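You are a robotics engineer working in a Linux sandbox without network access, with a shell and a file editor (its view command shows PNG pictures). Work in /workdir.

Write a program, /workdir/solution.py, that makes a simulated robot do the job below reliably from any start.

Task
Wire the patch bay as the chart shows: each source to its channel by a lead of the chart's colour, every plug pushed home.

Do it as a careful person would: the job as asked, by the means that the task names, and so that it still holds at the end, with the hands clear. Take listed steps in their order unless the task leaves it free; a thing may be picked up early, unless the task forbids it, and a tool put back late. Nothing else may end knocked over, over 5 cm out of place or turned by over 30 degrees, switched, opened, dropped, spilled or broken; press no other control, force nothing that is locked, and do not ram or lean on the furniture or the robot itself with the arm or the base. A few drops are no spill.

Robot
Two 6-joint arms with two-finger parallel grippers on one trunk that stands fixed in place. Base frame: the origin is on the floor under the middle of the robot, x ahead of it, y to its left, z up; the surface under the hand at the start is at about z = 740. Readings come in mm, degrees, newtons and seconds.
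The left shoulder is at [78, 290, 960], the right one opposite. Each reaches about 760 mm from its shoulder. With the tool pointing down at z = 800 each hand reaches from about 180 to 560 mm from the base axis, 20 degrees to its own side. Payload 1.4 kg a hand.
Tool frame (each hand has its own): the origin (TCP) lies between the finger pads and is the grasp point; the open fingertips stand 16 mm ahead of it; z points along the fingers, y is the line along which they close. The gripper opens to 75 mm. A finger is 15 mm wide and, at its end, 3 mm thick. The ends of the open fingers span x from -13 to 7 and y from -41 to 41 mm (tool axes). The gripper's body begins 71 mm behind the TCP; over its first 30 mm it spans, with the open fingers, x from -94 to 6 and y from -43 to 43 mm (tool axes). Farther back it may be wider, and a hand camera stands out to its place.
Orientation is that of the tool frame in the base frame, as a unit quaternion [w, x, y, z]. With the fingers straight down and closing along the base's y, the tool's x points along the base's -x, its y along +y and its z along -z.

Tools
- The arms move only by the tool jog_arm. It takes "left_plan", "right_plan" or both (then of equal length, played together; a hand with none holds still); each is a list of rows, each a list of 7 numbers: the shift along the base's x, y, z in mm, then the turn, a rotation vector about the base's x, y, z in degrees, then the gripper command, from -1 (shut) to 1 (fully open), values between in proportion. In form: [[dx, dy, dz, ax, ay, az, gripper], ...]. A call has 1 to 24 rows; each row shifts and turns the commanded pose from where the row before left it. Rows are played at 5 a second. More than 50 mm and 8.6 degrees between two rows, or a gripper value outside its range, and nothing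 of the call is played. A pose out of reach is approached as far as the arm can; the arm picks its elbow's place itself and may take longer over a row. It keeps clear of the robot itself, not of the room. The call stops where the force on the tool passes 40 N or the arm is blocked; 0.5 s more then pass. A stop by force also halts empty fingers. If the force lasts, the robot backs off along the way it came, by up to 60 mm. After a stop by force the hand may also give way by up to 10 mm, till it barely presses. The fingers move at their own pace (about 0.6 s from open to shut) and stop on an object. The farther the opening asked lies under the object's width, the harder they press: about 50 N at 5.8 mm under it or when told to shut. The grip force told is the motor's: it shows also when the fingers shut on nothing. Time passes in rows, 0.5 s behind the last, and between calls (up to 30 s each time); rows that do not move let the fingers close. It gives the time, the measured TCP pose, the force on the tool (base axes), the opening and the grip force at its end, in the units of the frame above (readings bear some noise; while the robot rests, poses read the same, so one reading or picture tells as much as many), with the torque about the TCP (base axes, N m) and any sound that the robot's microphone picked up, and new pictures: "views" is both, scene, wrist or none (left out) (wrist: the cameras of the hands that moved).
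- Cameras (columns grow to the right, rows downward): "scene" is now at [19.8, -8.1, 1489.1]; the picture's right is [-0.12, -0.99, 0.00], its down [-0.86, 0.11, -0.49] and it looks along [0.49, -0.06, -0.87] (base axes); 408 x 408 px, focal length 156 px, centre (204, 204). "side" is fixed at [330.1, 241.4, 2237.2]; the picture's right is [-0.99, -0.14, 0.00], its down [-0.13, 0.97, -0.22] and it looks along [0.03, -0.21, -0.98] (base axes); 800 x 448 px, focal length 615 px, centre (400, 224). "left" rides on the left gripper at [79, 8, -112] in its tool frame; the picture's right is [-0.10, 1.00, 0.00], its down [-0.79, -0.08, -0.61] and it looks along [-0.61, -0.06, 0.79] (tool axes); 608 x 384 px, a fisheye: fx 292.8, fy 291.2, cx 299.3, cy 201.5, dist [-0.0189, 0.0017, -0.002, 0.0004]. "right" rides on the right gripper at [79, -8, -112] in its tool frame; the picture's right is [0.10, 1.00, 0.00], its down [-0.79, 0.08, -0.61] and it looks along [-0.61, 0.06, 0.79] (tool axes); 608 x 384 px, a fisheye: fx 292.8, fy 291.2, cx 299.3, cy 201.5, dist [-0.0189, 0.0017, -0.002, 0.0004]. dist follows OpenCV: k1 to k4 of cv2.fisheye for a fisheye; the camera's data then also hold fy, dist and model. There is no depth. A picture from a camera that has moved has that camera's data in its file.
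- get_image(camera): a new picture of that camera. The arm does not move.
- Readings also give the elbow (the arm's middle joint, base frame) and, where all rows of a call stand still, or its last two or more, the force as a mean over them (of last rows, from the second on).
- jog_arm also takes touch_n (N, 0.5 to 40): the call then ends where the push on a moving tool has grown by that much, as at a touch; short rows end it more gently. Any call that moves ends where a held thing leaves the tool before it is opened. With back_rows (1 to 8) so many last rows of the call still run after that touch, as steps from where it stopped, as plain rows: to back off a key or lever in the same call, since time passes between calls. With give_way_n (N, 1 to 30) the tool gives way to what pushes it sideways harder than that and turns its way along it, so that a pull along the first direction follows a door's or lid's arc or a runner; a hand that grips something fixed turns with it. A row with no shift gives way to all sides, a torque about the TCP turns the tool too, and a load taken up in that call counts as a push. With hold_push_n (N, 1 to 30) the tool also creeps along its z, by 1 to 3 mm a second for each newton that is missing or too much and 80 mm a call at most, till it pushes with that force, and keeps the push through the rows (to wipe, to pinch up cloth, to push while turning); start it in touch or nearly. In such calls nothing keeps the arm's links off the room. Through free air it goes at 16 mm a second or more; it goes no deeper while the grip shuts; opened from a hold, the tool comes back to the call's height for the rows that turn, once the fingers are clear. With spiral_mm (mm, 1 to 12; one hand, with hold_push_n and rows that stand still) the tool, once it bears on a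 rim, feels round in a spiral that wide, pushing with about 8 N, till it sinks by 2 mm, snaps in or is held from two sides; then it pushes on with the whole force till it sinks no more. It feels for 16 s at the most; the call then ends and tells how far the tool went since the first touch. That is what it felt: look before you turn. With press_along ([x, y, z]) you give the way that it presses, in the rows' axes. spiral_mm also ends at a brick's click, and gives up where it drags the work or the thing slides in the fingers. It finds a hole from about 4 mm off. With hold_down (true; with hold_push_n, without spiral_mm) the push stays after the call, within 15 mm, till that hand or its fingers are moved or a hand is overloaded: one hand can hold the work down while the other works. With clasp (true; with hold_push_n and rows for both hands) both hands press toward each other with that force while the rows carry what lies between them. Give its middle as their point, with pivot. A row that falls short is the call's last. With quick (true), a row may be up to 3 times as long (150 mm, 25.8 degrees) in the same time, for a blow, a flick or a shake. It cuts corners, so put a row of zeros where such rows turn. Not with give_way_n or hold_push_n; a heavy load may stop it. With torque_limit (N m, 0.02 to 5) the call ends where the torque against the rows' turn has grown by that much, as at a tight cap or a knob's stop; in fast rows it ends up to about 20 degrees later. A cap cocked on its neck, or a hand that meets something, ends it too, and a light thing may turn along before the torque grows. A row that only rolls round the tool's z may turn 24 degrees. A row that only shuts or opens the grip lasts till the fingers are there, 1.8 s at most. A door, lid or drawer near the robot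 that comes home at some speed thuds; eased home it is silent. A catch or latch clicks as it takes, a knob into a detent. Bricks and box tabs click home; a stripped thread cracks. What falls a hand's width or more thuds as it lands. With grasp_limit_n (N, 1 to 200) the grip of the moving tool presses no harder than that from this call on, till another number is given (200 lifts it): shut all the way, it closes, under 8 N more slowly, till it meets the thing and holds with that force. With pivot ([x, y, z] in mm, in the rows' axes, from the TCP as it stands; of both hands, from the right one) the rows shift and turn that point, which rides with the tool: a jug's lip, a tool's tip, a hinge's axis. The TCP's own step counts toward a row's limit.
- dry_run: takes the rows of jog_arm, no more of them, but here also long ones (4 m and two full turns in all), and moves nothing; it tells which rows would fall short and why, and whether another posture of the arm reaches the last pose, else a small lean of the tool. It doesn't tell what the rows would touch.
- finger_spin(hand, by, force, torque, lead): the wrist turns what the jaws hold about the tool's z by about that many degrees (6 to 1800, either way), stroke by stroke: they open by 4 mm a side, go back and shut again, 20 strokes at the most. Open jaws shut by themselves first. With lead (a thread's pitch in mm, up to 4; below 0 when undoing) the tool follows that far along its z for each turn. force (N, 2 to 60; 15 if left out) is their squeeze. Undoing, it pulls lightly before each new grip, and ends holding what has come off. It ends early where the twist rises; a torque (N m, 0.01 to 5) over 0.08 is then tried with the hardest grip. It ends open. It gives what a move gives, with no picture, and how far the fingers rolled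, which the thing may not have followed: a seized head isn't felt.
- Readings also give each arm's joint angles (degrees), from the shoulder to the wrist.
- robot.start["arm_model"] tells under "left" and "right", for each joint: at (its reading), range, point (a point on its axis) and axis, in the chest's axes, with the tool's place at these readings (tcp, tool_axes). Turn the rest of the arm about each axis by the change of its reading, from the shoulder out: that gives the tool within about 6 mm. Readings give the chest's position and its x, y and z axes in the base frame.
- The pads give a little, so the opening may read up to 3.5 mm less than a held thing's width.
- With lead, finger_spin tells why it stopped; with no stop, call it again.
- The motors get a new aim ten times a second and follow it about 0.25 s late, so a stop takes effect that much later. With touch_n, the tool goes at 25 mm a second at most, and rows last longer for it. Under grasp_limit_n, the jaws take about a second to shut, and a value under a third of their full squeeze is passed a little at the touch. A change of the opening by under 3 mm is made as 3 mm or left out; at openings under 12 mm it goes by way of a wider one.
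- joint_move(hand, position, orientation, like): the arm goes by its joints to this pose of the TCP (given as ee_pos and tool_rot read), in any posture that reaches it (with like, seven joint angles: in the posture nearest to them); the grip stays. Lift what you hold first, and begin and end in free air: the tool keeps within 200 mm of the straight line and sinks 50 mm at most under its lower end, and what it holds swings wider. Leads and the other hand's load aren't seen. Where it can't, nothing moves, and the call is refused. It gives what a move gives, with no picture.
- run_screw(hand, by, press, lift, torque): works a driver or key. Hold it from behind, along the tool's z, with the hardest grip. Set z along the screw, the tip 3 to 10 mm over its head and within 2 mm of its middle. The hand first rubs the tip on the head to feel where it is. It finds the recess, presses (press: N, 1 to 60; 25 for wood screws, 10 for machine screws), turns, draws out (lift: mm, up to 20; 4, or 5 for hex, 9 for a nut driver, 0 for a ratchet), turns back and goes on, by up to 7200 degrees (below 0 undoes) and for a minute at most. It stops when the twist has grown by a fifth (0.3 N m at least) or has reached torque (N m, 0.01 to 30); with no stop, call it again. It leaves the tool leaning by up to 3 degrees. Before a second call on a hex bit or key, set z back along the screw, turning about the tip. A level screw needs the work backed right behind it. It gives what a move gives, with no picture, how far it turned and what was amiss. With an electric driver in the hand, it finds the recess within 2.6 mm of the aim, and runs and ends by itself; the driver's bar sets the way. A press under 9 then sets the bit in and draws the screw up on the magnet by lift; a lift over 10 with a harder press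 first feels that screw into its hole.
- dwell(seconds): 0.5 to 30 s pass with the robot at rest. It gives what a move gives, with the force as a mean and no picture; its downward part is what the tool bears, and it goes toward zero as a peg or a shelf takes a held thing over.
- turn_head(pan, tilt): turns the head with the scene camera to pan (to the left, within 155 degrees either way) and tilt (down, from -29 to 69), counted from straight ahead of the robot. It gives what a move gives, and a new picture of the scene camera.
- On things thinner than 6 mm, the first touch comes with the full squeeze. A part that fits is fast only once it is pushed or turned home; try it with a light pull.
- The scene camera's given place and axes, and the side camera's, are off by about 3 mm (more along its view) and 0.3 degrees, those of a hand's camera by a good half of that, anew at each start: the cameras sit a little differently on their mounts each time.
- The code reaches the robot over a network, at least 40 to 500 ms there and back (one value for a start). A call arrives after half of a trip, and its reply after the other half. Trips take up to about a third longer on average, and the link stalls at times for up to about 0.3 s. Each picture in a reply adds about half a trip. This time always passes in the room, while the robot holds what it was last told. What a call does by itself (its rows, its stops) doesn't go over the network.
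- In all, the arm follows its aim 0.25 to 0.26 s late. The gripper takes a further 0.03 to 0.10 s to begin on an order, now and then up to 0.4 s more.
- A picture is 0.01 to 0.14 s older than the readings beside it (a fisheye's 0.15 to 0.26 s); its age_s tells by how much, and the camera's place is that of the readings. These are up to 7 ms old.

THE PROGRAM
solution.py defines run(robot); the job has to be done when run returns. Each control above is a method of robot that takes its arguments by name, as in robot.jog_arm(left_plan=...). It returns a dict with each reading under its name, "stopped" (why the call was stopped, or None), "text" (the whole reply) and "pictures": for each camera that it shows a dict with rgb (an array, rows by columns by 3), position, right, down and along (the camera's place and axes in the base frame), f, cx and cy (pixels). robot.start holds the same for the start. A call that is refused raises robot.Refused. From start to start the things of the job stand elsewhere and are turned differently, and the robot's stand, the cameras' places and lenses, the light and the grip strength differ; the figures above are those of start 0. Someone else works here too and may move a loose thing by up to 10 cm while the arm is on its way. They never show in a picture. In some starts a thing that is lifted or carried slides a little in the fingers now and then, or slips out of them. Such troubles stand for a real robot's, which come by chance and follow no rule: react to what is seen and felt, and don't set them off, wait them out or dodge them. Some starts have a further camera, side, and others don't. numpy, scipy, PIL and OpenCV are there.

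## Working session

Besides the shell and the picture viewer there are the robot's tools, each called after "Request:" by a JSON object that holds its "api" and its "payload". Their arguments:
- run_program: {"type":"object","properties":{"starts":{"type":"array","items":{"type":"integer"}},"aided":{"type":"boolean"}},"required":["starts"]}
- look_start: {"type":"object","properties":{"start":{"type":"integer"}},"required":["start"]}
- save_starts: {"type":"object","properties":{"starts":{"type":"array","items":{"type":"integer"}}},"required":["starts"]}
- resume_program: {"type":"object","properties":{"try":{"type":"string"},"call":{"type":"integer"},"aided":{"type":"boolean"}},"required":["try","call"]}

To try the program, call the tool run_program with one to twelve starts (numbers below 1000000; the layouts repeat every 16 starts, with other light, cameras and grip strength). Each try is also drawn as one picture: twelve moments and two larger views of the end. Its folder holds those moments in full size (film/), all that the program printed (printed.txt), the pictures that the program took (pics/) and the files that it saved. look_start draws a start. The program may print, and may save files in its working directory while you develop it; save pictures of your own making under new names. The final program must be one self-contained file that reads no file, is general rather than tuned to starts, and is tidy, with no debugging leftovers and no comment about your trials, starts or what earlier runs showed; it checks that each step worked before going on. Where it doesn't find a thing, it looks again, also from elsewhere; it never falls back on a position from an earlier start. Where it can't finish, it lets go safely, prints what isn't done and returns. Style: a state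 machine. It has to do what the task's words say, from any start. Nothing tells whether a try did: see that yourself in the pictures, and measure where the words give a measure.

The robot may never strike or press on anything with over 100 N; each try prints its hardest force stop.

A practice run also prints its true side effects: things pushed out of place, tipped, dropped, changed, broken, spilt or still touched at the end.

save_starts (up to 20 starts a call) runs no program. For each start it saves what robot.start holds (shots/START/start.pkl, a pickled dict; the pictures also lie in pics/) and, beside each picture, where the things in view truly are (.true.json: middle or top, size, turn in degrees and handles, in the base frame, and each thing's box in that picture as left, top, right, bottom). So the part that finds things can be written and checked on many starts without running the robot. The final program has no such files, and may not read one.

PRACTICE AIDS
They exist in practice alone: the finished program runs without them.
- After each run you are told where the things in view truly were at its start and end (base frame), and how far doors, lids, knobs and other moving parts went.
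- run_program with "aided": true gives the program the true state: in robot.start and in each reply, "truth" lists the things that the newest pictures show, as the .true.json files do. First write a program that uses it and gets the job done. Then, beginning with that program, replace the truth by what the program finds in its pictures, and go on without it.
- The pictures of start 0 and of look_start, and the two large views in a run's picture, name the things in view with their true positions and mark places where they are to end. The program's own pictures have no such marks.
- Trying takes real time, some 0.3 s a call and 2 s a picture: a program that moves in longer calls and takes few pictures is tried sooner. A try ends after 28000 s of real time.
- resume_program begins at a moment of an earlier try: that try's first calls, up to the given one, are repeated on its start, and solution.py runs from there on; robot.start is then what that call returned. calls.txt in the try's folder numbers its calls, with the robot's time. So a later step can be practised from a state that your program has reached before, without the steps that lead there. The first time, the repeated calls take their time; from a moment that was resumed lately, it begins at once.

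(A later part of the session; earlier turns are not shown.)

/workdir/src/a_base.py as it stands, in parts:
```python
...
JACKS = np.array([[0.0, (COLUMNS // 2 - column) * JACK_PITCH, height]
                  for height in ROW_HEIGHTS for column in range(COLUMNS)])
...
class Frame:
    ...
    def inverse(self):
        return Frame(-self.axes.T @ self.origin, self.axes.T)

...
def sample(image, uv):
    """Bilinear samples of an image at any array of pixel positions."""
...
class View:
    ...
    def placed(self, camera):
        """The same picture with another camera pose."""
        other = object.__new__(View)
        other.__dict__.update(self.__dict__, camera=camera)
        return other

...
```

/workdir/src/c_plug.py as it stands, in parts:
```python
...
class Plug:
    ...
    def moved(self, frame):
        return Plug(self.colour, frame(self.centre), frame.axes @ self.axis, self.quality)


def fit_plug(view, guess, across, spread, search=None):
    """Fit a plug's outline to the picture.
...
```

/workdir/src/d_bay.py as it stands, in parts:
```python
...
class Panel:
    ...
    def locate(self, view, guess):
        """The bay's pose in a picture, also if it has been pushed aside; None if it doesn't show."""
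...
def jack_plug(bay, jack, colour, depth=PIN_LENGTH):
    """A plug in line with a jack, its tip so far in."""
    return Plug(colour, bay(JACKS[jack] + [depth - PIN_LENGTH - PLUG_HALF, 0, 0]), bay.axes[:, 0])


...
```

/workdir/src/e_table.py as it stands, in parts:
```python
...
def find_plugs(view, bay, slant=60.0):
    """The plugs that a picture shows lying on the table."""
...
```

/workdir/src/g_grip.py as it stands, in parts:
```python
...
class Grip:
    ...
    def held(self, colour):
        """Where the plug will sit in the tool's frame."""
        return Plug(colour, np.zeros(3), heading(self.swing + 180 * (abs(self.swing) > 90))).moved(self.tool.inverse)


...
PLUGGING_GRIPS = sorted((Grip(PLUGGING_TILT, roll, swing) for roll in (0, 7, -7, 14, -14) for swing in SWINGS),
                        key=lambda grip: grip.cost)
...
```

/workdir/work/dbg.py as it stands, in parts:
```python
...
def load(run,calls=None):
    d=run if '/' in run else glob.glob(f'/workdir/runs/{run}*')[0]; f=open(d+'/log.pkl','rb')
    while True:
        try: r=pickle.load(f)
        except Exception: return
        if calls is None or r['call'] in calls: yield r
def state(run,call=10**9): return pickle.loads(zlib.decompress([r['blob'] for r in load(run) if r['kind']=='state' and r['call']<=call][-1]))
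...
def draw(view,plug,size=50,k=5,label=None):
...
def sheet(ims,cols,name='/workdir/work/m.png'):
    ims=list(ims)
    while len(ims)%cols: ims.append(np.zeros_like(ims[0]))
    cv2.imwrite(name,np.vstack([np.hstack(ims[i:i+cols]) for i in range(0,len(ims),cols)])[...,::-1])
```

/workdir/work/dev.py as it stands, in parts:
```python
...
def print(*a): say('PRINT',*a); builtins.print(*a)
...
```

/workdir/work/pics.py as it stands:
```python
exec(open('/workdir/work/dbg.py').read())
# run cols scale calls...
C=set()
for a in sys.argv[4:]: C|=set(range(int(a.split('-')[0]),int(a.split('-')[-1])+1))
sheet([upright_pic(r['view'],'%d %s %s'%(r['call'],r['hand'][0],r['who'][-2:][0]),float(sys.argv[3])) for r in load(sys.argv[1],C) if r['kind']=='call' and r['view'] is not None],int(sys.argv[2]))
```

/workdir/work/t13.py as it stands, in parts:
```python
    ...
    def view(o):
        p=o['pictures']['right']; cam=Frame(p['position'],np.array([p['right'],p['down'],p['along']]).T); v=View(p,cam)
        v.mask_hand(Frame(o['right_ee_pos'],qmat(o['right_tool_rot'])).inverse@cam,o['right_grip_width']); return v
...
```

View /workdir/work/m.png

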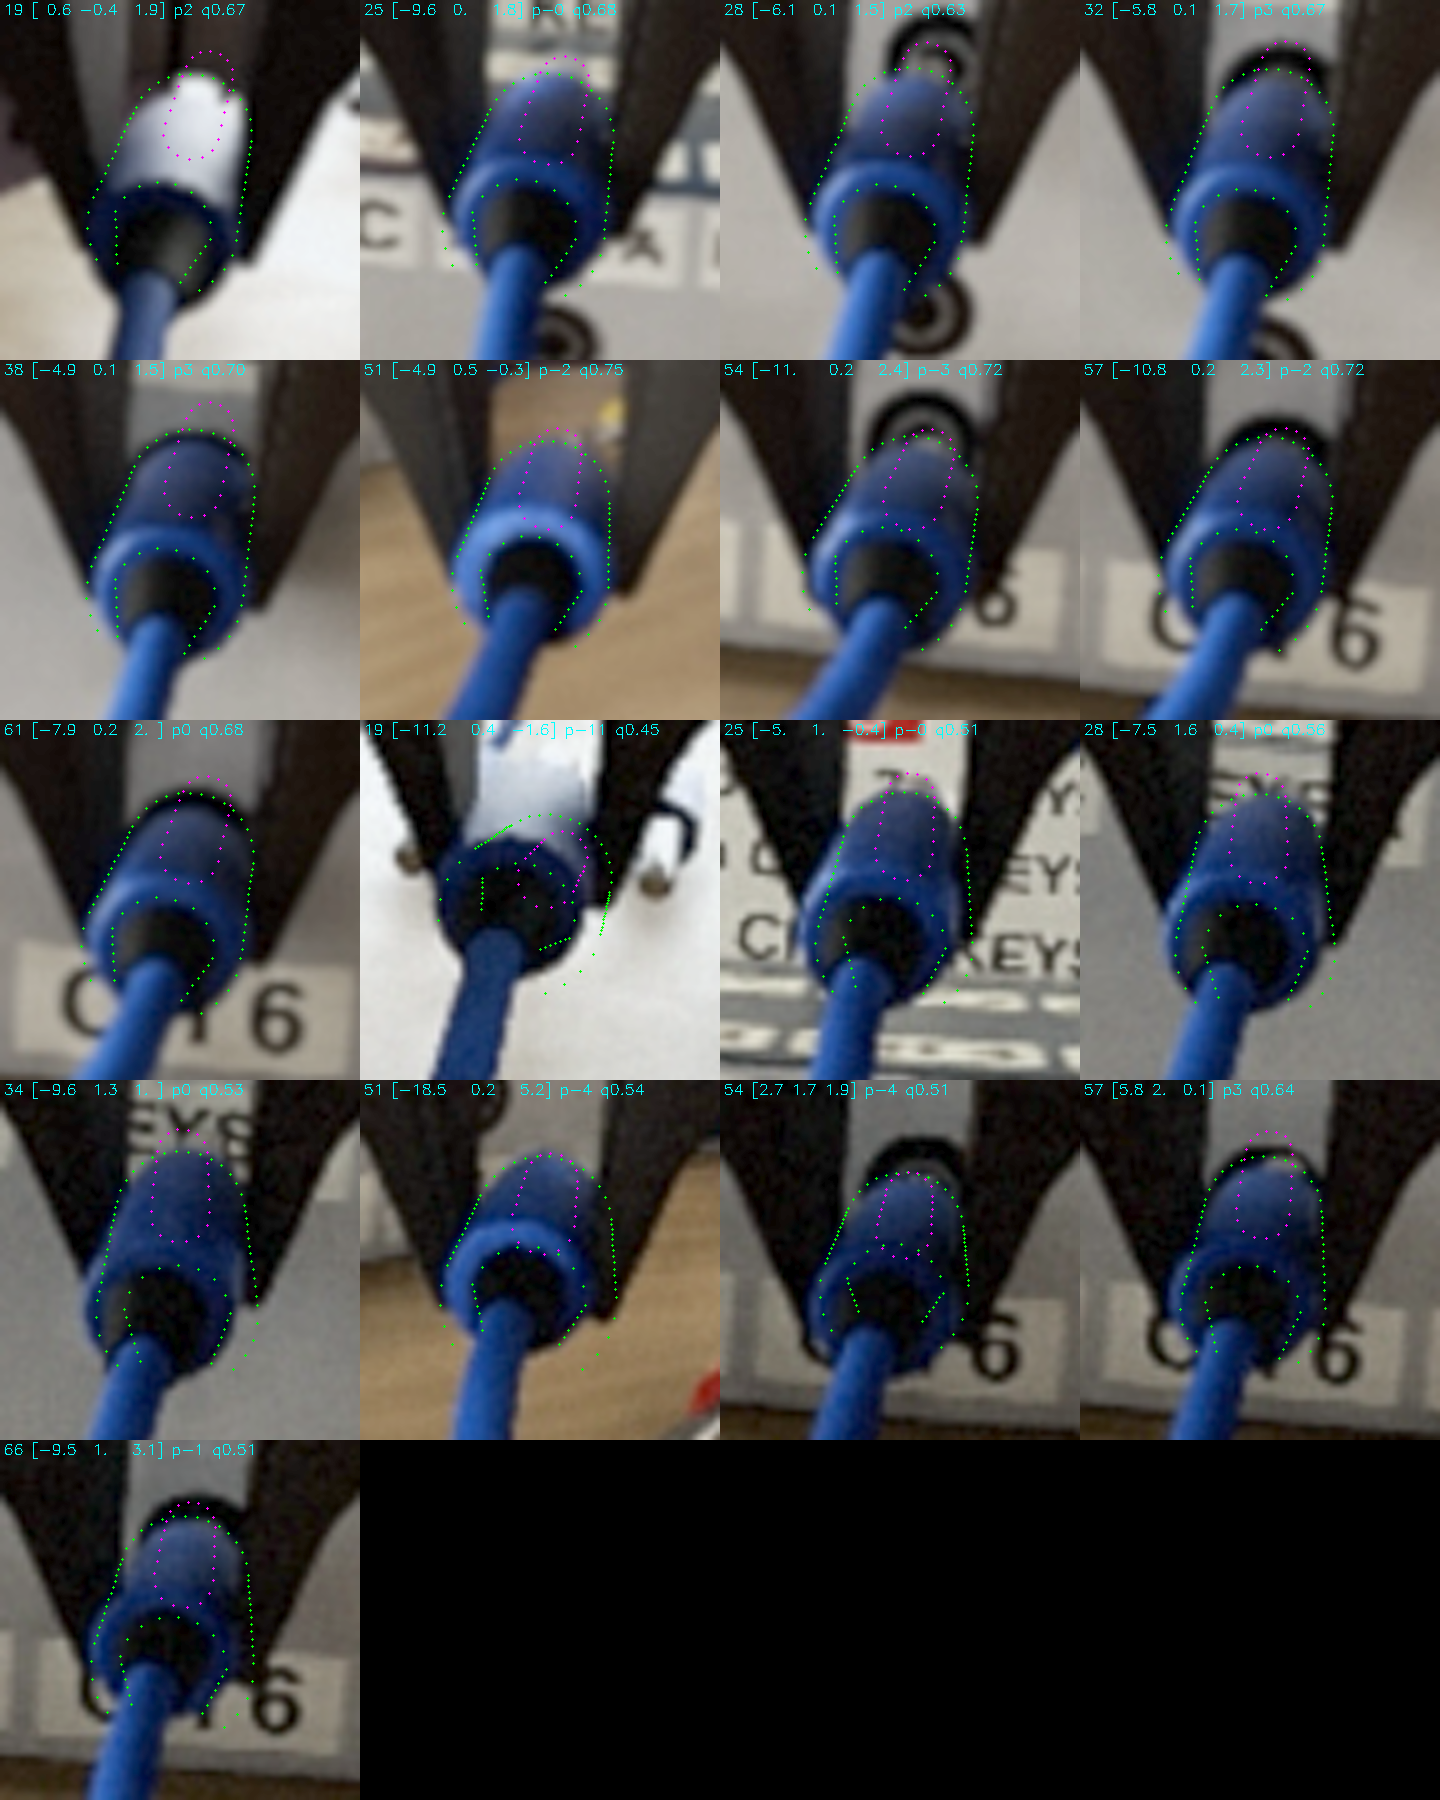

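```bash
cd /workdir && grep -A200 "^\[51 " runs/012_start6/out.txt | cut -c1-210 | head -45; ls runs/012_start6 runs/012_start6/film | head -40; echo; grep -A32 "^\[52 " runs/012_start0/out.txt | cut -c1-210
```

```text
[51 162s]   r _run_module_as_main/_run_code/pick/move [ 396.7 -290.8  795.5] [-44.5  41.8  -0.5] lag [-0.2 -1.4 -0.4  0.1 -0.7 -0.5] F [-0.01, 0.23, -3.41] w 12.1 PIC  
[51 162s] PICKED blue [ 406.8 -296.6  746.9] -45 (42.0, 0, 0) w 12.1 [-19.4   0.2   5.4] pitch -3.8 yaw 1.4 q 0.54
[52 166s]   r _run_module_as_main/_run_code/move [ 437.1 -245.6  877. ] [ 1.5 45.4  0.1] lag [-0.4  0.7 -1.1 -0.8 -0.6 -0.7] F [-3.69, 0.41, 0.32] w 12.1 PIC  
[53 170s]   r _run_code/plug_in/enter/move [ 430.3 -245.4  774.4] [ 0.3 51.9  0. ] lag [ 0.2  0.8  0.2 -1.2  0.6  0.3] F [0.8, -0.6, 2.3] w 12.1   
[54 172s]   r _run_code/plug_in/enter/settle [ 453.1 -243.5  778.3] [ 1.3 53.1  0.7] lag [-0.3  1.2 -1.3  1.2 -0.1 -0.8] F [-4.78, 0.34, 3.43] w 12.1 PIC  
[54 172s] TIP 14 [-8.5  1.3 -4.2] held [-14.5   0.5   7.4] pitch -11.6 yaw 2.5 q 0.63 dir [ 1.1 -2.4] bay [ 504.  -197.1  796.2] 3.1
[55 175s]   r _run_code/plug_in/enter/settle [ 453.6 -243.9  777.6] [ 0.2 53.9 -0.2] lag [-0.7  0.9 -1.2  0.7 -0.8 -1.1] F [-5.76, -0.28, 4.38] w 12.1 PIC  
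[55 175s] TIP 14 [-4.6  1.4 -4. ] held [-11.1   0.5   6.7] pitch -11.2 yaw 2.7 q 0.70 dir [ 0.5 -0.3] bay [ 504.6 -198.5  796.1] 2.6
[56 178s]   r _run_code/plug_in/enter/settle [ 445.5 -248.2  773.7] [ 0.1 52.  -0.7] lag [-0.5  0.7 -1.4 -0.2 -0.7 -0.7] F [-5.31, 0.28, 2.75] w 12.1 PIC  
[56 178s] TIP 14 [-5.  -2.8 -6.2] held [-5.7  0.5  5.5] pitch -10.0 yaw 2.3 q 0.62 dir [-0.5 -0.3] bay [ 502.4 -198.9  793.4] 2.7
[57 182s]   r _run_code/plug_in/enter/settle [ 447.8 -246.2  781.4] [ 0.2 52.8  0.1] lag [-0.4  0.9 -1.1  0.9 -0.8 -0.7] F [-3.0, 0.1, 1.92] w 12.1 PIC  
[57 182s] TIP 14 [7.5 0.4 5.6] held [ 6.9  2.1 -0.5] pitch 1.8 yaw 2.5 q 0.65 dir [ 0.4 20.5] bay [ 504.6 -198.6  796.2] 2.7
[58 185s]   r _run_code/plug_in/enter/settle [ 434.4 -248.3  788.3] [ 0.3 40.6 -0.1] lag [-0.3  1.  -0.9  0.4 -0.6 -0.5] F [-3.97, 0.12, 1.51] w 12.1 PIC  
[58 185s] TIP 14 [-9.3 -1.6 -0. ] held [4.9 2.5 0.2] pitch 1.2 yaw 0.8 q 0.69 dir [-2.8 -1.4] bay [ 505.2 -198.9  794.8] 2.7
[59 187s]   r _run_module_as_main/_run_code/plug_in/enter [ 447.3 -247.9  788.5] [ 0.2 40.8 -0. ] lag [-0.2  0.9 -0.9  0.5 -0.7 -0.6] F [-3.2, 0.7, 2.0] w 12.1   
[60 189s]   r _run_code/plug_in/enter/press [ 453.4 -242.   786.4] [ 1.4 40.5  1.3] lag [-0.5 -0.3 -2.9 -7.1  0.5 -0.5] F [-6.48, 0.08, -1.6] w 12.1 PIC  
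[60 189s] TIP 14 [9.6 0.4 1.3] held [1.8 2.3 1. ] pitch 0.9 yaw 0.0 q 0.70 dir [-3.4 -0.7] bay [ 502.1 -195.3  792.4] 3.3
[61 194s]   l plug_in/seat/hold_bay/move [544.6 -77.6 895.8] [-61.9  40.1  -0.3] lag [0.2 0.6 0.8 0.  0.7 0.3] F [-8.7, 6.6, -1.5] w 0.0   
[62 196s]   l plug_in/seat/hold_bay/move [550.5 -71.9 857. ] [-61.6  40.9  -0.4] lag [-0.   1.6  1.8 -1.6  1.4 -0.7] F [3.2, -2.0, 6.4] w 0.0   
[63 198s]   l plug_in/seat/hold_bay/press [552.2 -72.1 850.2] [-63.7  40.8   1.7] lag [ 0.1  9.5  5.2 13.9  3.1  0.5] F [-1.2, 1.6, 20.7] w 0.0   
[64 200s]   r _run_code/plug_in/seat/press [ 458.4 -242.   788. ] [ 1.7 41.4  1.4] lag [ -0.5  -0.7  -5.5 -16.1   0.7  -0.2] F [-17.17, -1.24, 0.14] w 12.1 PIC  
[64 200s] TIP 14 [10.6  0.6  1.7] held [-0.4  2.1  1.3] pitch -0.4 yaw 0.4 q 0.69 dir [-2.6 -2. ] bay [ 503.8 -195.2  793.7] 3.6
[65 202s]   r _run_code/plug_in/seat/press [ 460.  -242.2  789.1] [ 2.1 41.8  1.1] lag [ -0.8  -1.   -7.3 -22.8   0.8  -0.1] F [-23.33, -1.52, 0.92] w 12.1 PIC  
[65 202s] TIP 14 [11.5  0.6  1.3] held [0.4 2.1 1.1] pitch -0.6 yaw 0.4 q 0.68 dir [-2.4 -2.3] bay [ 505.  -195.1  795. ] 3.9
[66 205s]   r _run_code/plug_in/seat/press [ 460.8 -242.2  789.4] [ 2.3 41.9  1. ] lag [ -0.8  -1.5  -7.8 -25.5   0.9  -0.1] F [-25.61, -1.68, 0.35] w 12.1 PIC  
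[66 205s] TIP 14 [12.4  0.8  1.4] held [1.1 2.2 1. ] pitch -0.3 yaw 0.6 q 0.70 dir [-1.8 -1.9] bay [ 505.4 -194.9  795.4] 3.9
[67 207s]   r _run_code/plug_in/seat/press [ 460.8 -242.   789.5] [ 2.2 41.9  1.1] lag [ -0.7  -1.6  -7.5 -25.2   0.9  -0.1] F [-23.46, -2.21, -0.88] w 12.1 PIC  
[67 207s] TIP 14 [12.4  0.8  1.3] held [1.  2.3 0.9] pitch -0.3 yaw 0.5 q 0.68 dir [-2.  -1.9] bay [ 505.5 -194.8  795.6] 3.8
[68 210s]   r _run_code/plug_in/seat/press [ 460.9 -242.3  789.5] [ 2.4 41.9  0.9] lag [ -0.7  -1.8  -7.4 -25.7   1.1  -0.1] F [-22.17, -1.2, -0.29] w 12.1 PIC  
[68 210s] TIP 14 [11.   0.8  1.6] held [-0.3  2.2  1.2] pitch -0.4 yaw 0.4 q 0.70 dir [-2.1 -2.1] bay [ 505.4 -194.9  795.4] 4.0
[69 212s]   r _run_code/plug_in/seat/relax [ 456.5 -244.3  785.5] [ 2.4 40.8  0.5] lag [-0.  -0.3 -0.2 -0.8  0.2 -0. ] F [-3.4, 1.4, 2.6] w 12.1   
[70 213s]   r _run_code/plug_in/seat/relax [ 459.  -245.2  787.3] [ 2.4 41.5 -0.3] lag [-0.1 -0.  -0.1  0.  -0.1  0.1] F [-4.0, 0.2, 4.0] w 12.1   
[71 215s]   l plug_in/seat/let_go_bay/relax [555.9 -76.1 859.5] [-61.9  42.7   0.8] lag [ 0.1  0.5  0.3  1.1  0.4 -0.2] F [1.9, -1.1, 4.2] w 0.0   
[72 216s]   l plug_in/seat/let_go_bay/relax [556.5 -74.2 858.2] [-62.5  42.2   1.8] lag [ 0.   0.1 -0.1  0.2  0.   0.1] F [1.7, -1.9, 1.9] w 0.0   
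[73 221s]   l plug_in/seat/let_go_bay/move [ 298.4  481.3 1007.9] [15.6 14.8  0. ] lag [-0.2  1.1 -1.4  1.2 -0.8 -0.8] F [-3.9, -3.0, -2.7] w 0.0   
[74 223s]   r _run_code/plug_in/release/grip [ 457.2 -245.6  786.6] [ 2.5 41.  -0.3] lag [-0.1  0.  -0.  -0.2 -0.1  0.1] F [-1.53, 0.08, 1.32] w 23.1   
[75 225s]   r _run_code/plug_in/release/move [ 438.7 -246.6  855.5] [ 2.  41.3 -0.2] lag [ 0.3 -1.4 -0.9  1.   0.7  0.4] F [0.15, -0.94, -2.97] w 23.1 PIC  
[75 225s] DEPTH 14 10.874021991528934
[76 229s]   r survey/look_from/travel/move [ 427.9 -200.4  932.4] [-0.3 -4.7  0.1] lag [ 0.4  1.1 -0.9  0.6 -0.6  0.4] F [-7.17, -2.21, -1.8] w 0.0 PIC  
[76 229s] LEADS y(500,111,-93)/(460,113,-93) r(547,99,-98) y(513,-486,97)/(473,-490,97) b(404,44,-84)/(364,39,-83) r(398,-383,110)/(436,-369,110) b(454,-161,10) b(563,-514,95)
runs/012_start6:
calls.txt
film
film.png
log.pkl
out.txt
pics
printed.txt
solution.py

runs/012_start6/film:
00_0s.png
01_22s.png
02_37s.png
03_58s.png
04_69s.png
05_95s.png
06_108s.png
07_128s.png
08_148s.png
09_175s.png
10_196s.png
11_229s.png

[52 159s]   r _run_module_as_main/_run_code/move [ 384.1 -130.   883.5] [-3.6 43.5 -0.4] lag [-0.3 -1.2  0.6 -0.5 -0.5 -0.3] F [2.66, 3.8, -0.33] w 12.7 PIC  
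[53 162s]   r _run_code/plug_in/enter/move [ 392.3 -133.8  779.3] [-2.5 46.  -1.1] lag [-0.4  0.7  0.4 -0.7  0.9 -0.2] F [0.1, 1.4, 2.4] w 12.4   
[54 164s]   r _run_code/plug_in/enter/settle [ 413.5 -130.5  783.2] [-2.7 46.9 -0.1] lag [-0.6  0.8 -1.1  1.5 -0.8 -0.4] F [-3.57, -1.32, 1.27] w 12.4 PIC  
[54 164s] TIP 14 [-7.5 -1.3  0.5] held [-12.3   0.2   2.5] pitch -2.4 yaw -1.1 q 0.70 dir [-0.   3.2] bay [471.3 -88.9 794.4] -3.7
[55 167s]   r _run_code/plug_in/enter/settle [ 415.1 -129.2  785.1] [-2.4 45.  -0. ] lag [-0.5  0.8 -1.2  1.6 -0.6 -0.4] F [-3.43, -1.54, 1.63] w 12.4 PIC  
[55 167s] TIP 14 [-4.9  0.4  0.2] held [-10.4   0.2   1.9] pitch -2.3 yaw -1.0 q 0.69 dir [ 0.6 -0.1] bay [471.8 -88.8 794.6] -3.8
[56 169s]   r _run_module_as_main/_run_code/plug_in/enter [ 421.1 -129.5  785.2] [-2.5 44.8 -0.2] lag [-0.8  1.  -1.2  1.  -0.8 -0.5] F [-6.1, -0.3, 3.4] w 12.4   
[57 171s]   r _run_code/plug_in/enter/press [ 426.5 -130.   783.6] [-2.2 43.9  0.2] lag [-1.1 -0.  -2.5 -5.1  2.2 -0.5] F [-8.02, -1.3, 1.09] w 12.7 PIC  
[57 171s] TIP 14 [ 7.8 -0.3  1.7] held [-12.2   0.2   2.5] pitch -2.2 yaw -1.0 q 0.72 dir [0.2 0. ] bay [468.5 -88.  791. ] -3.3
[58 177s]   l plug_in/seat/hold_bay/move [528.8 -12.6 893.6] [-93.3  40.    0.2] lag [ 0.4  1.5 -1.3  1.1  0.6  0.6] F [-4.8, 3.0, -0.5] w 0.0   
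[59 178s]   l plug_in/seat/hold_bay/move [524.7 -10.3 857.2] [-92.9  41.3  -1.5] lag [-0.1 -0.1  0.8 -2.3  0.2 -1.1] F [7.4, -1.9, 3.9] w 0.0   
[60 181s]   l plug_in/seat/hold_bay/press [525.9 -12.  842.7] [-95.6  41.2   0. ] lag [-0.6 10.6  6.3  8.  11.8  0.8] F [-1.3, -0.7, 26.9] w 0.0   
[61 183s]   r _run_code/plug_in/seat/press [ 436.9 -131.9  784.8] [-3.  44.8  0.6] lag [ -2.5  -1.7  -5.3 -16.6   7.   -0.5] F [-16.27, -0.43, -2.62] w 12.7 PIC  
[61 183s] TIP 14 [18.  -0.4  3.4] held [-9.6  0.1  2.3] pitch -0.3 yaw -1.2 q 0.68 dir [-0.9  4.2] bay [471.7 -89.9 792.8] -3.7
[62 185s]   r _run_code/plug_in/seat/press [ 447.3 -132.3  785.5] [-3.7 45.8  1.3] lag [ -3.2  -2.4  -6.2 -20.3   8.2  -0.6] F [-18.78, 0.25, -4.15] w 12.7 PIC  
[62 185s] TIP 14 [27.  -0.3  2.3] held [-9.7  0.2  2.1] pitch -1.5 yaw -1.0 q 0.67 dir [-1.5  3.4] bay [473.  -90.2 794.1] -3.8
[63 188s]   r _run_code/plug_in/seat/press [ 450.6 -133.2  785.8] [-3.8 46.2  1.4] lag [ -3.9  -2.   -7.8 -23.3   9.   -0.5] F [-28.41, -0.91, -0.97] w 12.7 PIC  
[63 188s] TIP 14 [28.4 -0.6  2. ] held [-10.8   0.1   2.4] pitch -2.4 yaw -1.2 q 0.71 dir [-2.2  2.4] bay [473.8 -91.  794.5] -3.8
[64 189s]   r _run_code/plug_in/seat/relax [ 445.1 -129.3  781.8] [-3.2 45.1  1.5] lag [-0.6 -0.3 -0.1 -0.7  0.5 -0.4] F [-3.3, 1.9, 3.2] w 12.4   
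[65 190s]   r _run_code/plug_in/seat/relax [ 446.6 -130.   783.3] [-3.1 45.6  1.1] lag [-0.1  0.   0.  -0.1  0.1 -0.1] F [-3.6, 0.8, 1.9] w 12.4   
[66 192s]   l plug_in/seat/let_go_bay/relax [528.7 -14.4 858.1] [-93.4  42.2  -0.3] lag [-0.   1.1  0.9  0.2  0.4 -0.4] F [-8.5, 2.6, 0.8] w 0.0   
[67 193s]   l plug_in/seat/let_go_bay/relax [530.2 -12.6 857.8] [-94.4  42.    0.7] lag [ 0.1  0.   0.2 -0.   0.1  0.1] F [6.6, -1.8, 2.3] w 0.0   
[68 196s]   l plug_in/seat/let_go_bay/move [443.7 169.5 937.7] [-54.8  31.9   0.3] lag [-51.6 -10.6  -6.6  29.9  15.   15.4] F [4.6, -1.4, 0.6] w 0.0   
[69 200s]   l plug_in/seat/let_go_bay/move [ 297.6  480.7 1006.5] [15.  14.6 -0.2] lag [-0.2  1.1 -1.7  1.1  0.8  1. ] F [-2.6, -2.3, -2.8] w 0.0   
[70 201s]   r _run_code/plug_in/release/grip [ 445.8 -130.5  783.5] [-3.  45.6  0.6] lag [-0.2  0.1 -0.  -0.2 -0.1 -0.1] F [-0.06, 0.4, 0.87] w 22.4   
[71 204s]   r _run_code/plug_in/release/move [ 425.7 -129.   852.7] [-3.1 45.2  0.2] lag [ 0.4 -1.4 -0.6  0.7  0.9  0.5] F [0.89, -0.77, -3.06] w 22.4 PIC  
[71 204s] DEPTH 14 32.09721492594508
[72 207s]   r survey/look_from/travel/move [391.7 -86.2 936. ] [-0.1 -4.9  0. ] lag [-0.5  1.8 -1.8  1.3 -0.7 -0.5] F [-7.0, -2.73, -1.99] w 0.0 PIC  
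[72 207s] LEADS r(332,-283,103)/(295,-307,99) r(492,245,-84)/(532,253,-87) y(455,211,-95)/(414,214,-94) b(288,212,-99)/(328,205,-101) r(293,-292,103) r(608,-430,92) b(511,-389,97) b(551,-392,101) y(436,-375,94)
```

```bash
cd /workdir && python work/pics.py 012_start6 2 1.2 45 46 58 60 75 76
```

```text
(no output)
```

View /workdir/work/m.png

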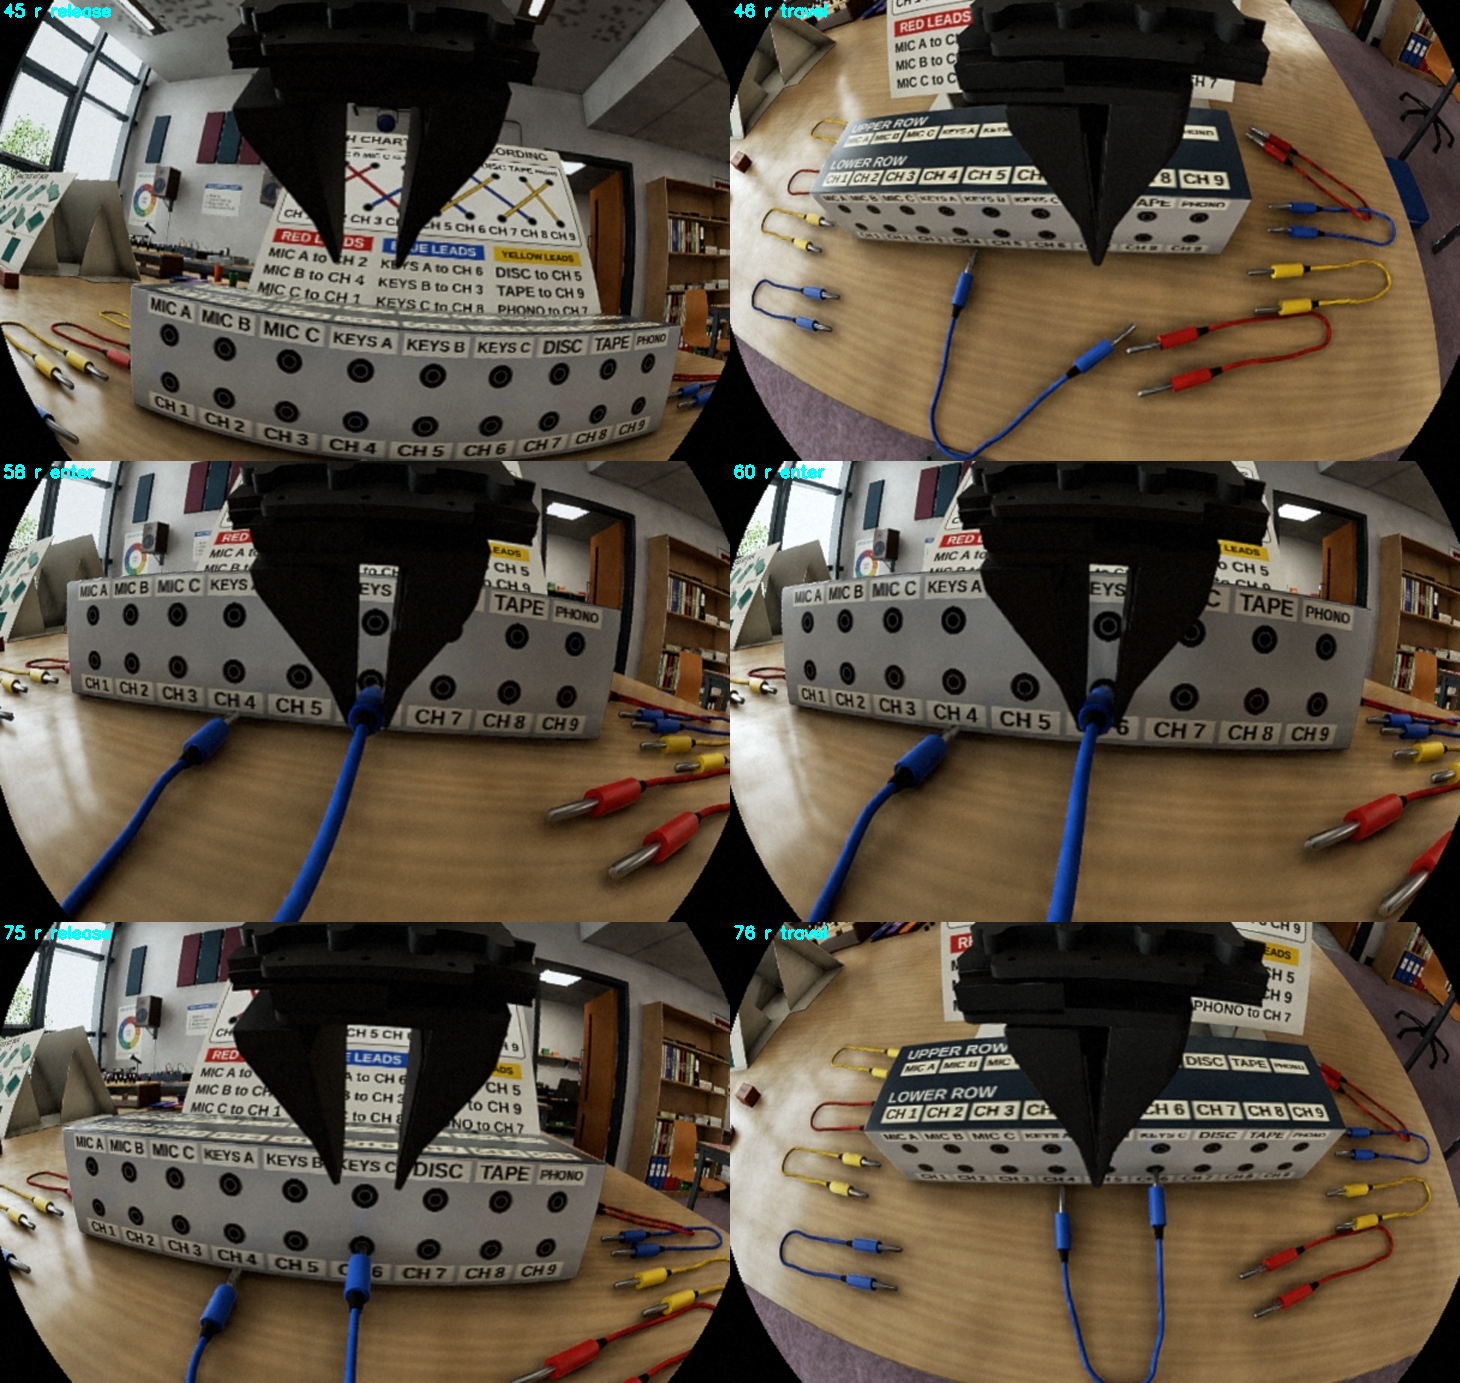

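```bash
cd /workdir && cat > work/t24.py <<'E'
exec(open('/workdir/work/dbg.py').read())
c=state('012_start0')
ims=[]
for r in load('012_start0',(38,45,63,71)):
    if r['kind']=='call' and r['view'] is not None:
        v=r['view']; bay=c.panel.locate(v,c.bay); j=3 if r['call']<50 else 14
        p=jack_plug(bay,j,'blue'); ims.append(draw(v,p,32,10,str(r['call'])))
        print(r['call'],bay.inverse(v.camera.origin)-JACKS[j])
for r in load('012_start0',(15,47,48)):
    if r['kind']=='call' and r['view'] is not None:
        v=r['view']; ps=find_plugs(v,c.bay,75); print(r['call'],[(p.colour,p.centre,p.quality) for p in ps])
        p=min(ps,key=lambda p:np.linalg.norm(p.centre-r['pose'].origin)); ims.append(draw(v,p,64,5,str(r['call'])))
sheet(ims,2)
E
python work/t24.py; ls runs/00[5-9]*/
```

```text
38 [-157.8    -5.57   41.62]
45 [-177.35   -3.35  108.2 ]
63 [-156.52   -6.28   30.54]
71 [-178.39   -3.74  100.59]
15 [('blue', array([323.34,  -4.17, 746.3 ]), np.float64(0.7031112492768934))]
47 [('red', array([ 280.05, -297.65,  746.46]), np.float64(0.8327129466254787)), ('red', array([ 320.08, -286.24,  746.3 ]), np.float64(0.6492970918837956)), ('blue', array([ 332.92, -168.89,  745.89]), np.float64(0.8419341812743698))]
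runs/005_start0/:
calls.txt
film
film.png
log.pkl
out.txt
pics
printed.txt
solution.py

runs/006_start0/:
calls.txt
film
film.png
log.pkl
out.txt
pics
printed.txt
solution.py

runs/007_start0/:
calls.txt
film
film.png
log.pkl
out.txt
pics
printed.txt
solution.py

runs/008_start0/:
calls.txt
film
film.png
log.pkl
out.txt
pics
printed.txt
solution.py

runs/009_start0/:
film
film.png
log.pkl
out.txt
pics
printed.txt
solution.py

runs/009_start6/:
film
film.png
log.pkl
out.txt
pics
printed.txt
solution.py
```

View /workdir/work/m.png

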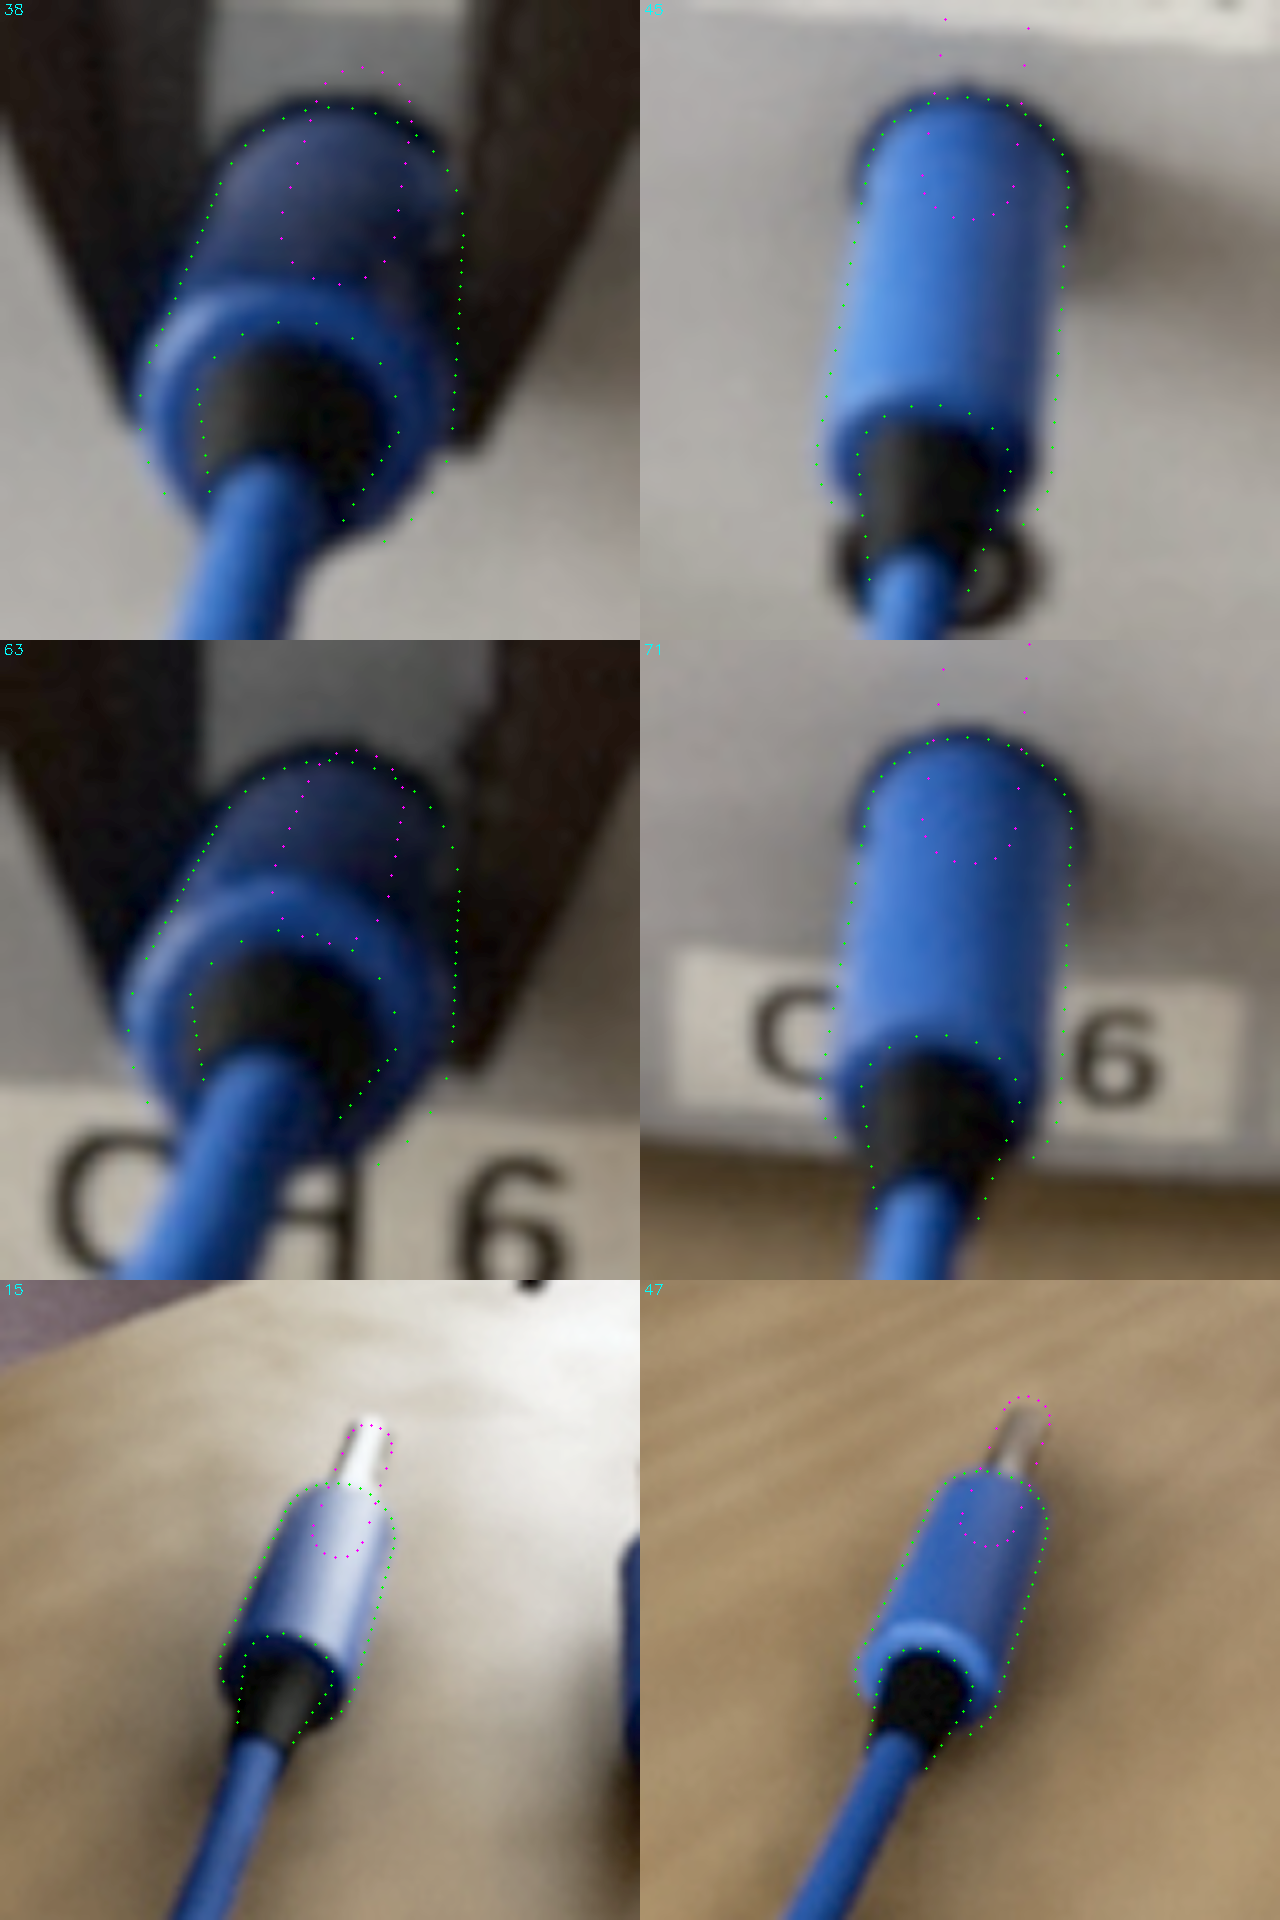

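```bash
cd /workdir && cat > work/t25.py <<'E'
exec(open('/workdir/work/dbg.py').read())
BOOT_RADII=(4.0,2.8)
np.seterr(all='ignore')
def chroma(view,colour):
    k='chroma '+colour
    if k not in view.layers:
        r,g,b=cv2.split(cv2.GaussianBlur(view.rgb.astype(np.float32),(0,0),0.6))
        view.layers[k]={'blue':b-r,'red':r-g,'yellow':g-b}[colour]
    return view.layers[k]
def edge_strength(view,colour,uv,normal,count,reach):
    inner,outer=uv-reach*normal,uv+reach*normal
    step=(sample(chroma(view,colour),inner)-sample(chroma(view,colour),outer))/80
    return np.maximum(np.where(np.arange(uv.shape[-2])<4*count,step,-step),0)
ims=[]
G=PLUGGING_GRIPS[0]
for run in ('012_start0','012_start6'):
    n=0
    for r in load(run):
        if r['kind']=='call' and r['view'] is not None and r['hand']=='right' and 10<r['width']<14:
            n+=1
            v=r['view'].placed(r['mount']); g=G.held('blue'); g.centre-=4*g.axis
            t=time.time()
            f=fit_plug(v,g,np.array([0,1.,0]),(3,3,3,0.7,6),((0,),np.arange(-3,3.1,1),np.arange(-6,6.1,1),(0,),np.arange(-12,13,3)))
            q=f.moved(G.tool)
            lab='%d %s p%.1f y%.1f q%.2f'%(r['call'],np.round(q.centre,1),np.degrees(np.arcsin(q.axis[2])),q.yaw,f.quality)
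            print(run,lab,'%.2f'%(time.time()-t))
            if r['call'] in (19,25,28,34,51,54,57,66) or (run[-1]=='0' and r['call']==63): ims.append(draw(v,f,36,5,lab))
sheet(ims,4)
E
python work/t25.py
```

```text
012_start0 19 [-1.4 -0.1  0.5] p1.1 y-0.4 q0.63 0.02
012_start0 25 [-1.1  0.1  0. ] p0.7 y-0.3 q0.78 0.02
012_start0 27 [-1.7 -0.   0.3] p0.8 y-0.6 q0.78 0.02
012_start0 28 [-2.6 -0.2  0.4] p0.8 y-0.6 q0.77 0.02
012_start0 29 [-1.9 -0.1  0.2] p1.0 y-0.4 q0.76 0.02
012_start0 30 [-2.8 -0.2  0.4] p0.7 y-0.6 q0.77 0.02
012_start0 32 [-1.3  0.   0.2] p0.7 y-0.4 q0.78 0.02
012_start0 36 [-2.  -0.   0.5] p1.1 y-0.4 q0.78 0.02
012_start0 37 [-2.5 -0.1  0.6] p1.0 y-0.4 q0.80 0.02
012_start0 38 [-1.5  0.   0.2] p1.1 y-0.4 q0.80 0.02
012_start0 51 [-2.4  0.4 -0.6] p-2.8 y0.0 q0.81 0.02
012_start0 52 [-3.1  0.4 -0.4] p-3.5 y-0.2 q0.79 0.02
012_start0 54 [-5.3  0.3  0.4] p-3.5 y-0.5 q0.81 0.02
012_start0 55 [-5.3  0.3  0.3] p-3.6 y-0.6 q0.78 0.02
012_start0 57 [-5.8  0.2  0.5] p-3.4 y-0.4 q0.79 0.02
012_start0 61 [-5.2  0.2  0.5] p-2.9 y-0.4 q0.79 0.02
012_start0 62 [-5.1  0.2  0.4] p-3.4 y-0.3 q0.77 0.02
012_start0 63 [-4.6  0.3  0.2] p-3.7 y-0.1 q0.75 0.02
012_start6 19 [-2.6  2.4 -0.1] p-0.7 y0.7 q0.66 0.02
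012_start6 25 [-5.5  2.2  0.3] p-2.0 y0.3 q0.80 0.02
012_start6 27 [-6.3  2.1  0.6] p-1.7 y0.2 q0.77 0.02
012_start6 28 [-6.8  2.   0.7] p-1.8 y0.1 q0.78 0.02
012_start6 30 [-6.   2.1  0.5] p-0.4 y-0.3 q0.75 0.02
012_start6 34 [-5.5  2.2  0.3] p0.6 y-0.1 q0.74 0.02
012_start6 35 [-6.   2.1  0.4] p0.7 y-0.1 q0.76 0.02
012_start6 36 [-5.4  2.2  0.2] p0.7 y-0.0 q0.76 0.02
012_start6 37 [-5.   2.2 -0.1] p3.6 y-0.2 q0.76 0.02
012_start6 38 [-5.5  2.2 -0.1] p4.1 y-0.2 q0.74 0.02
012_start6 51 [3.8 1.9 0.2] p-2.0 y-0.4 q0.72 0.02
012_start6 52 [1.9 1.8 0.7] p-2.4 y-0.4 q0.68 0.02
012_start6 54 [1.4 1.8 0.9] p-2.3 y-0.5 q0.69 0.02
012_start6 55 [0.8 1.7 1. ] p-2.3 y-0.3 q0.72 0.02
012_start6 56 [1.7 1.9 0.9] p-1.8 y-0.1 q0.69 0.02
012_start6 57 [2.9 2.  0.6] p-1.5 y-0.4 q0.71 0.02
012_start6 58 [1.1 1.9 1. ] p-1.8 y0.1 q0.71 0.02
012_start6 60 [0.9 1.9 1.1] p-2.2 y-0.1 q0.72 0.02
012_start6 64 [0.6 1.7 1. ] p-3.2 y-0.2 q0.69 0.02
012_start6 65 [1.  1.8 0.8] p-3.2 y-0.3 q0.69 0.02
012_start6 66 [2.6 2.  0.4] p-2.8 y-0.2 q0.68 0.02
012_start6 67 [1.7 1.8 0.6] p-3.2 y-0.3 q0.71 0.02
012_start6 68 [1.8 1.9 0.6] p-3.0 y-0.2 q0.75 0.02
```

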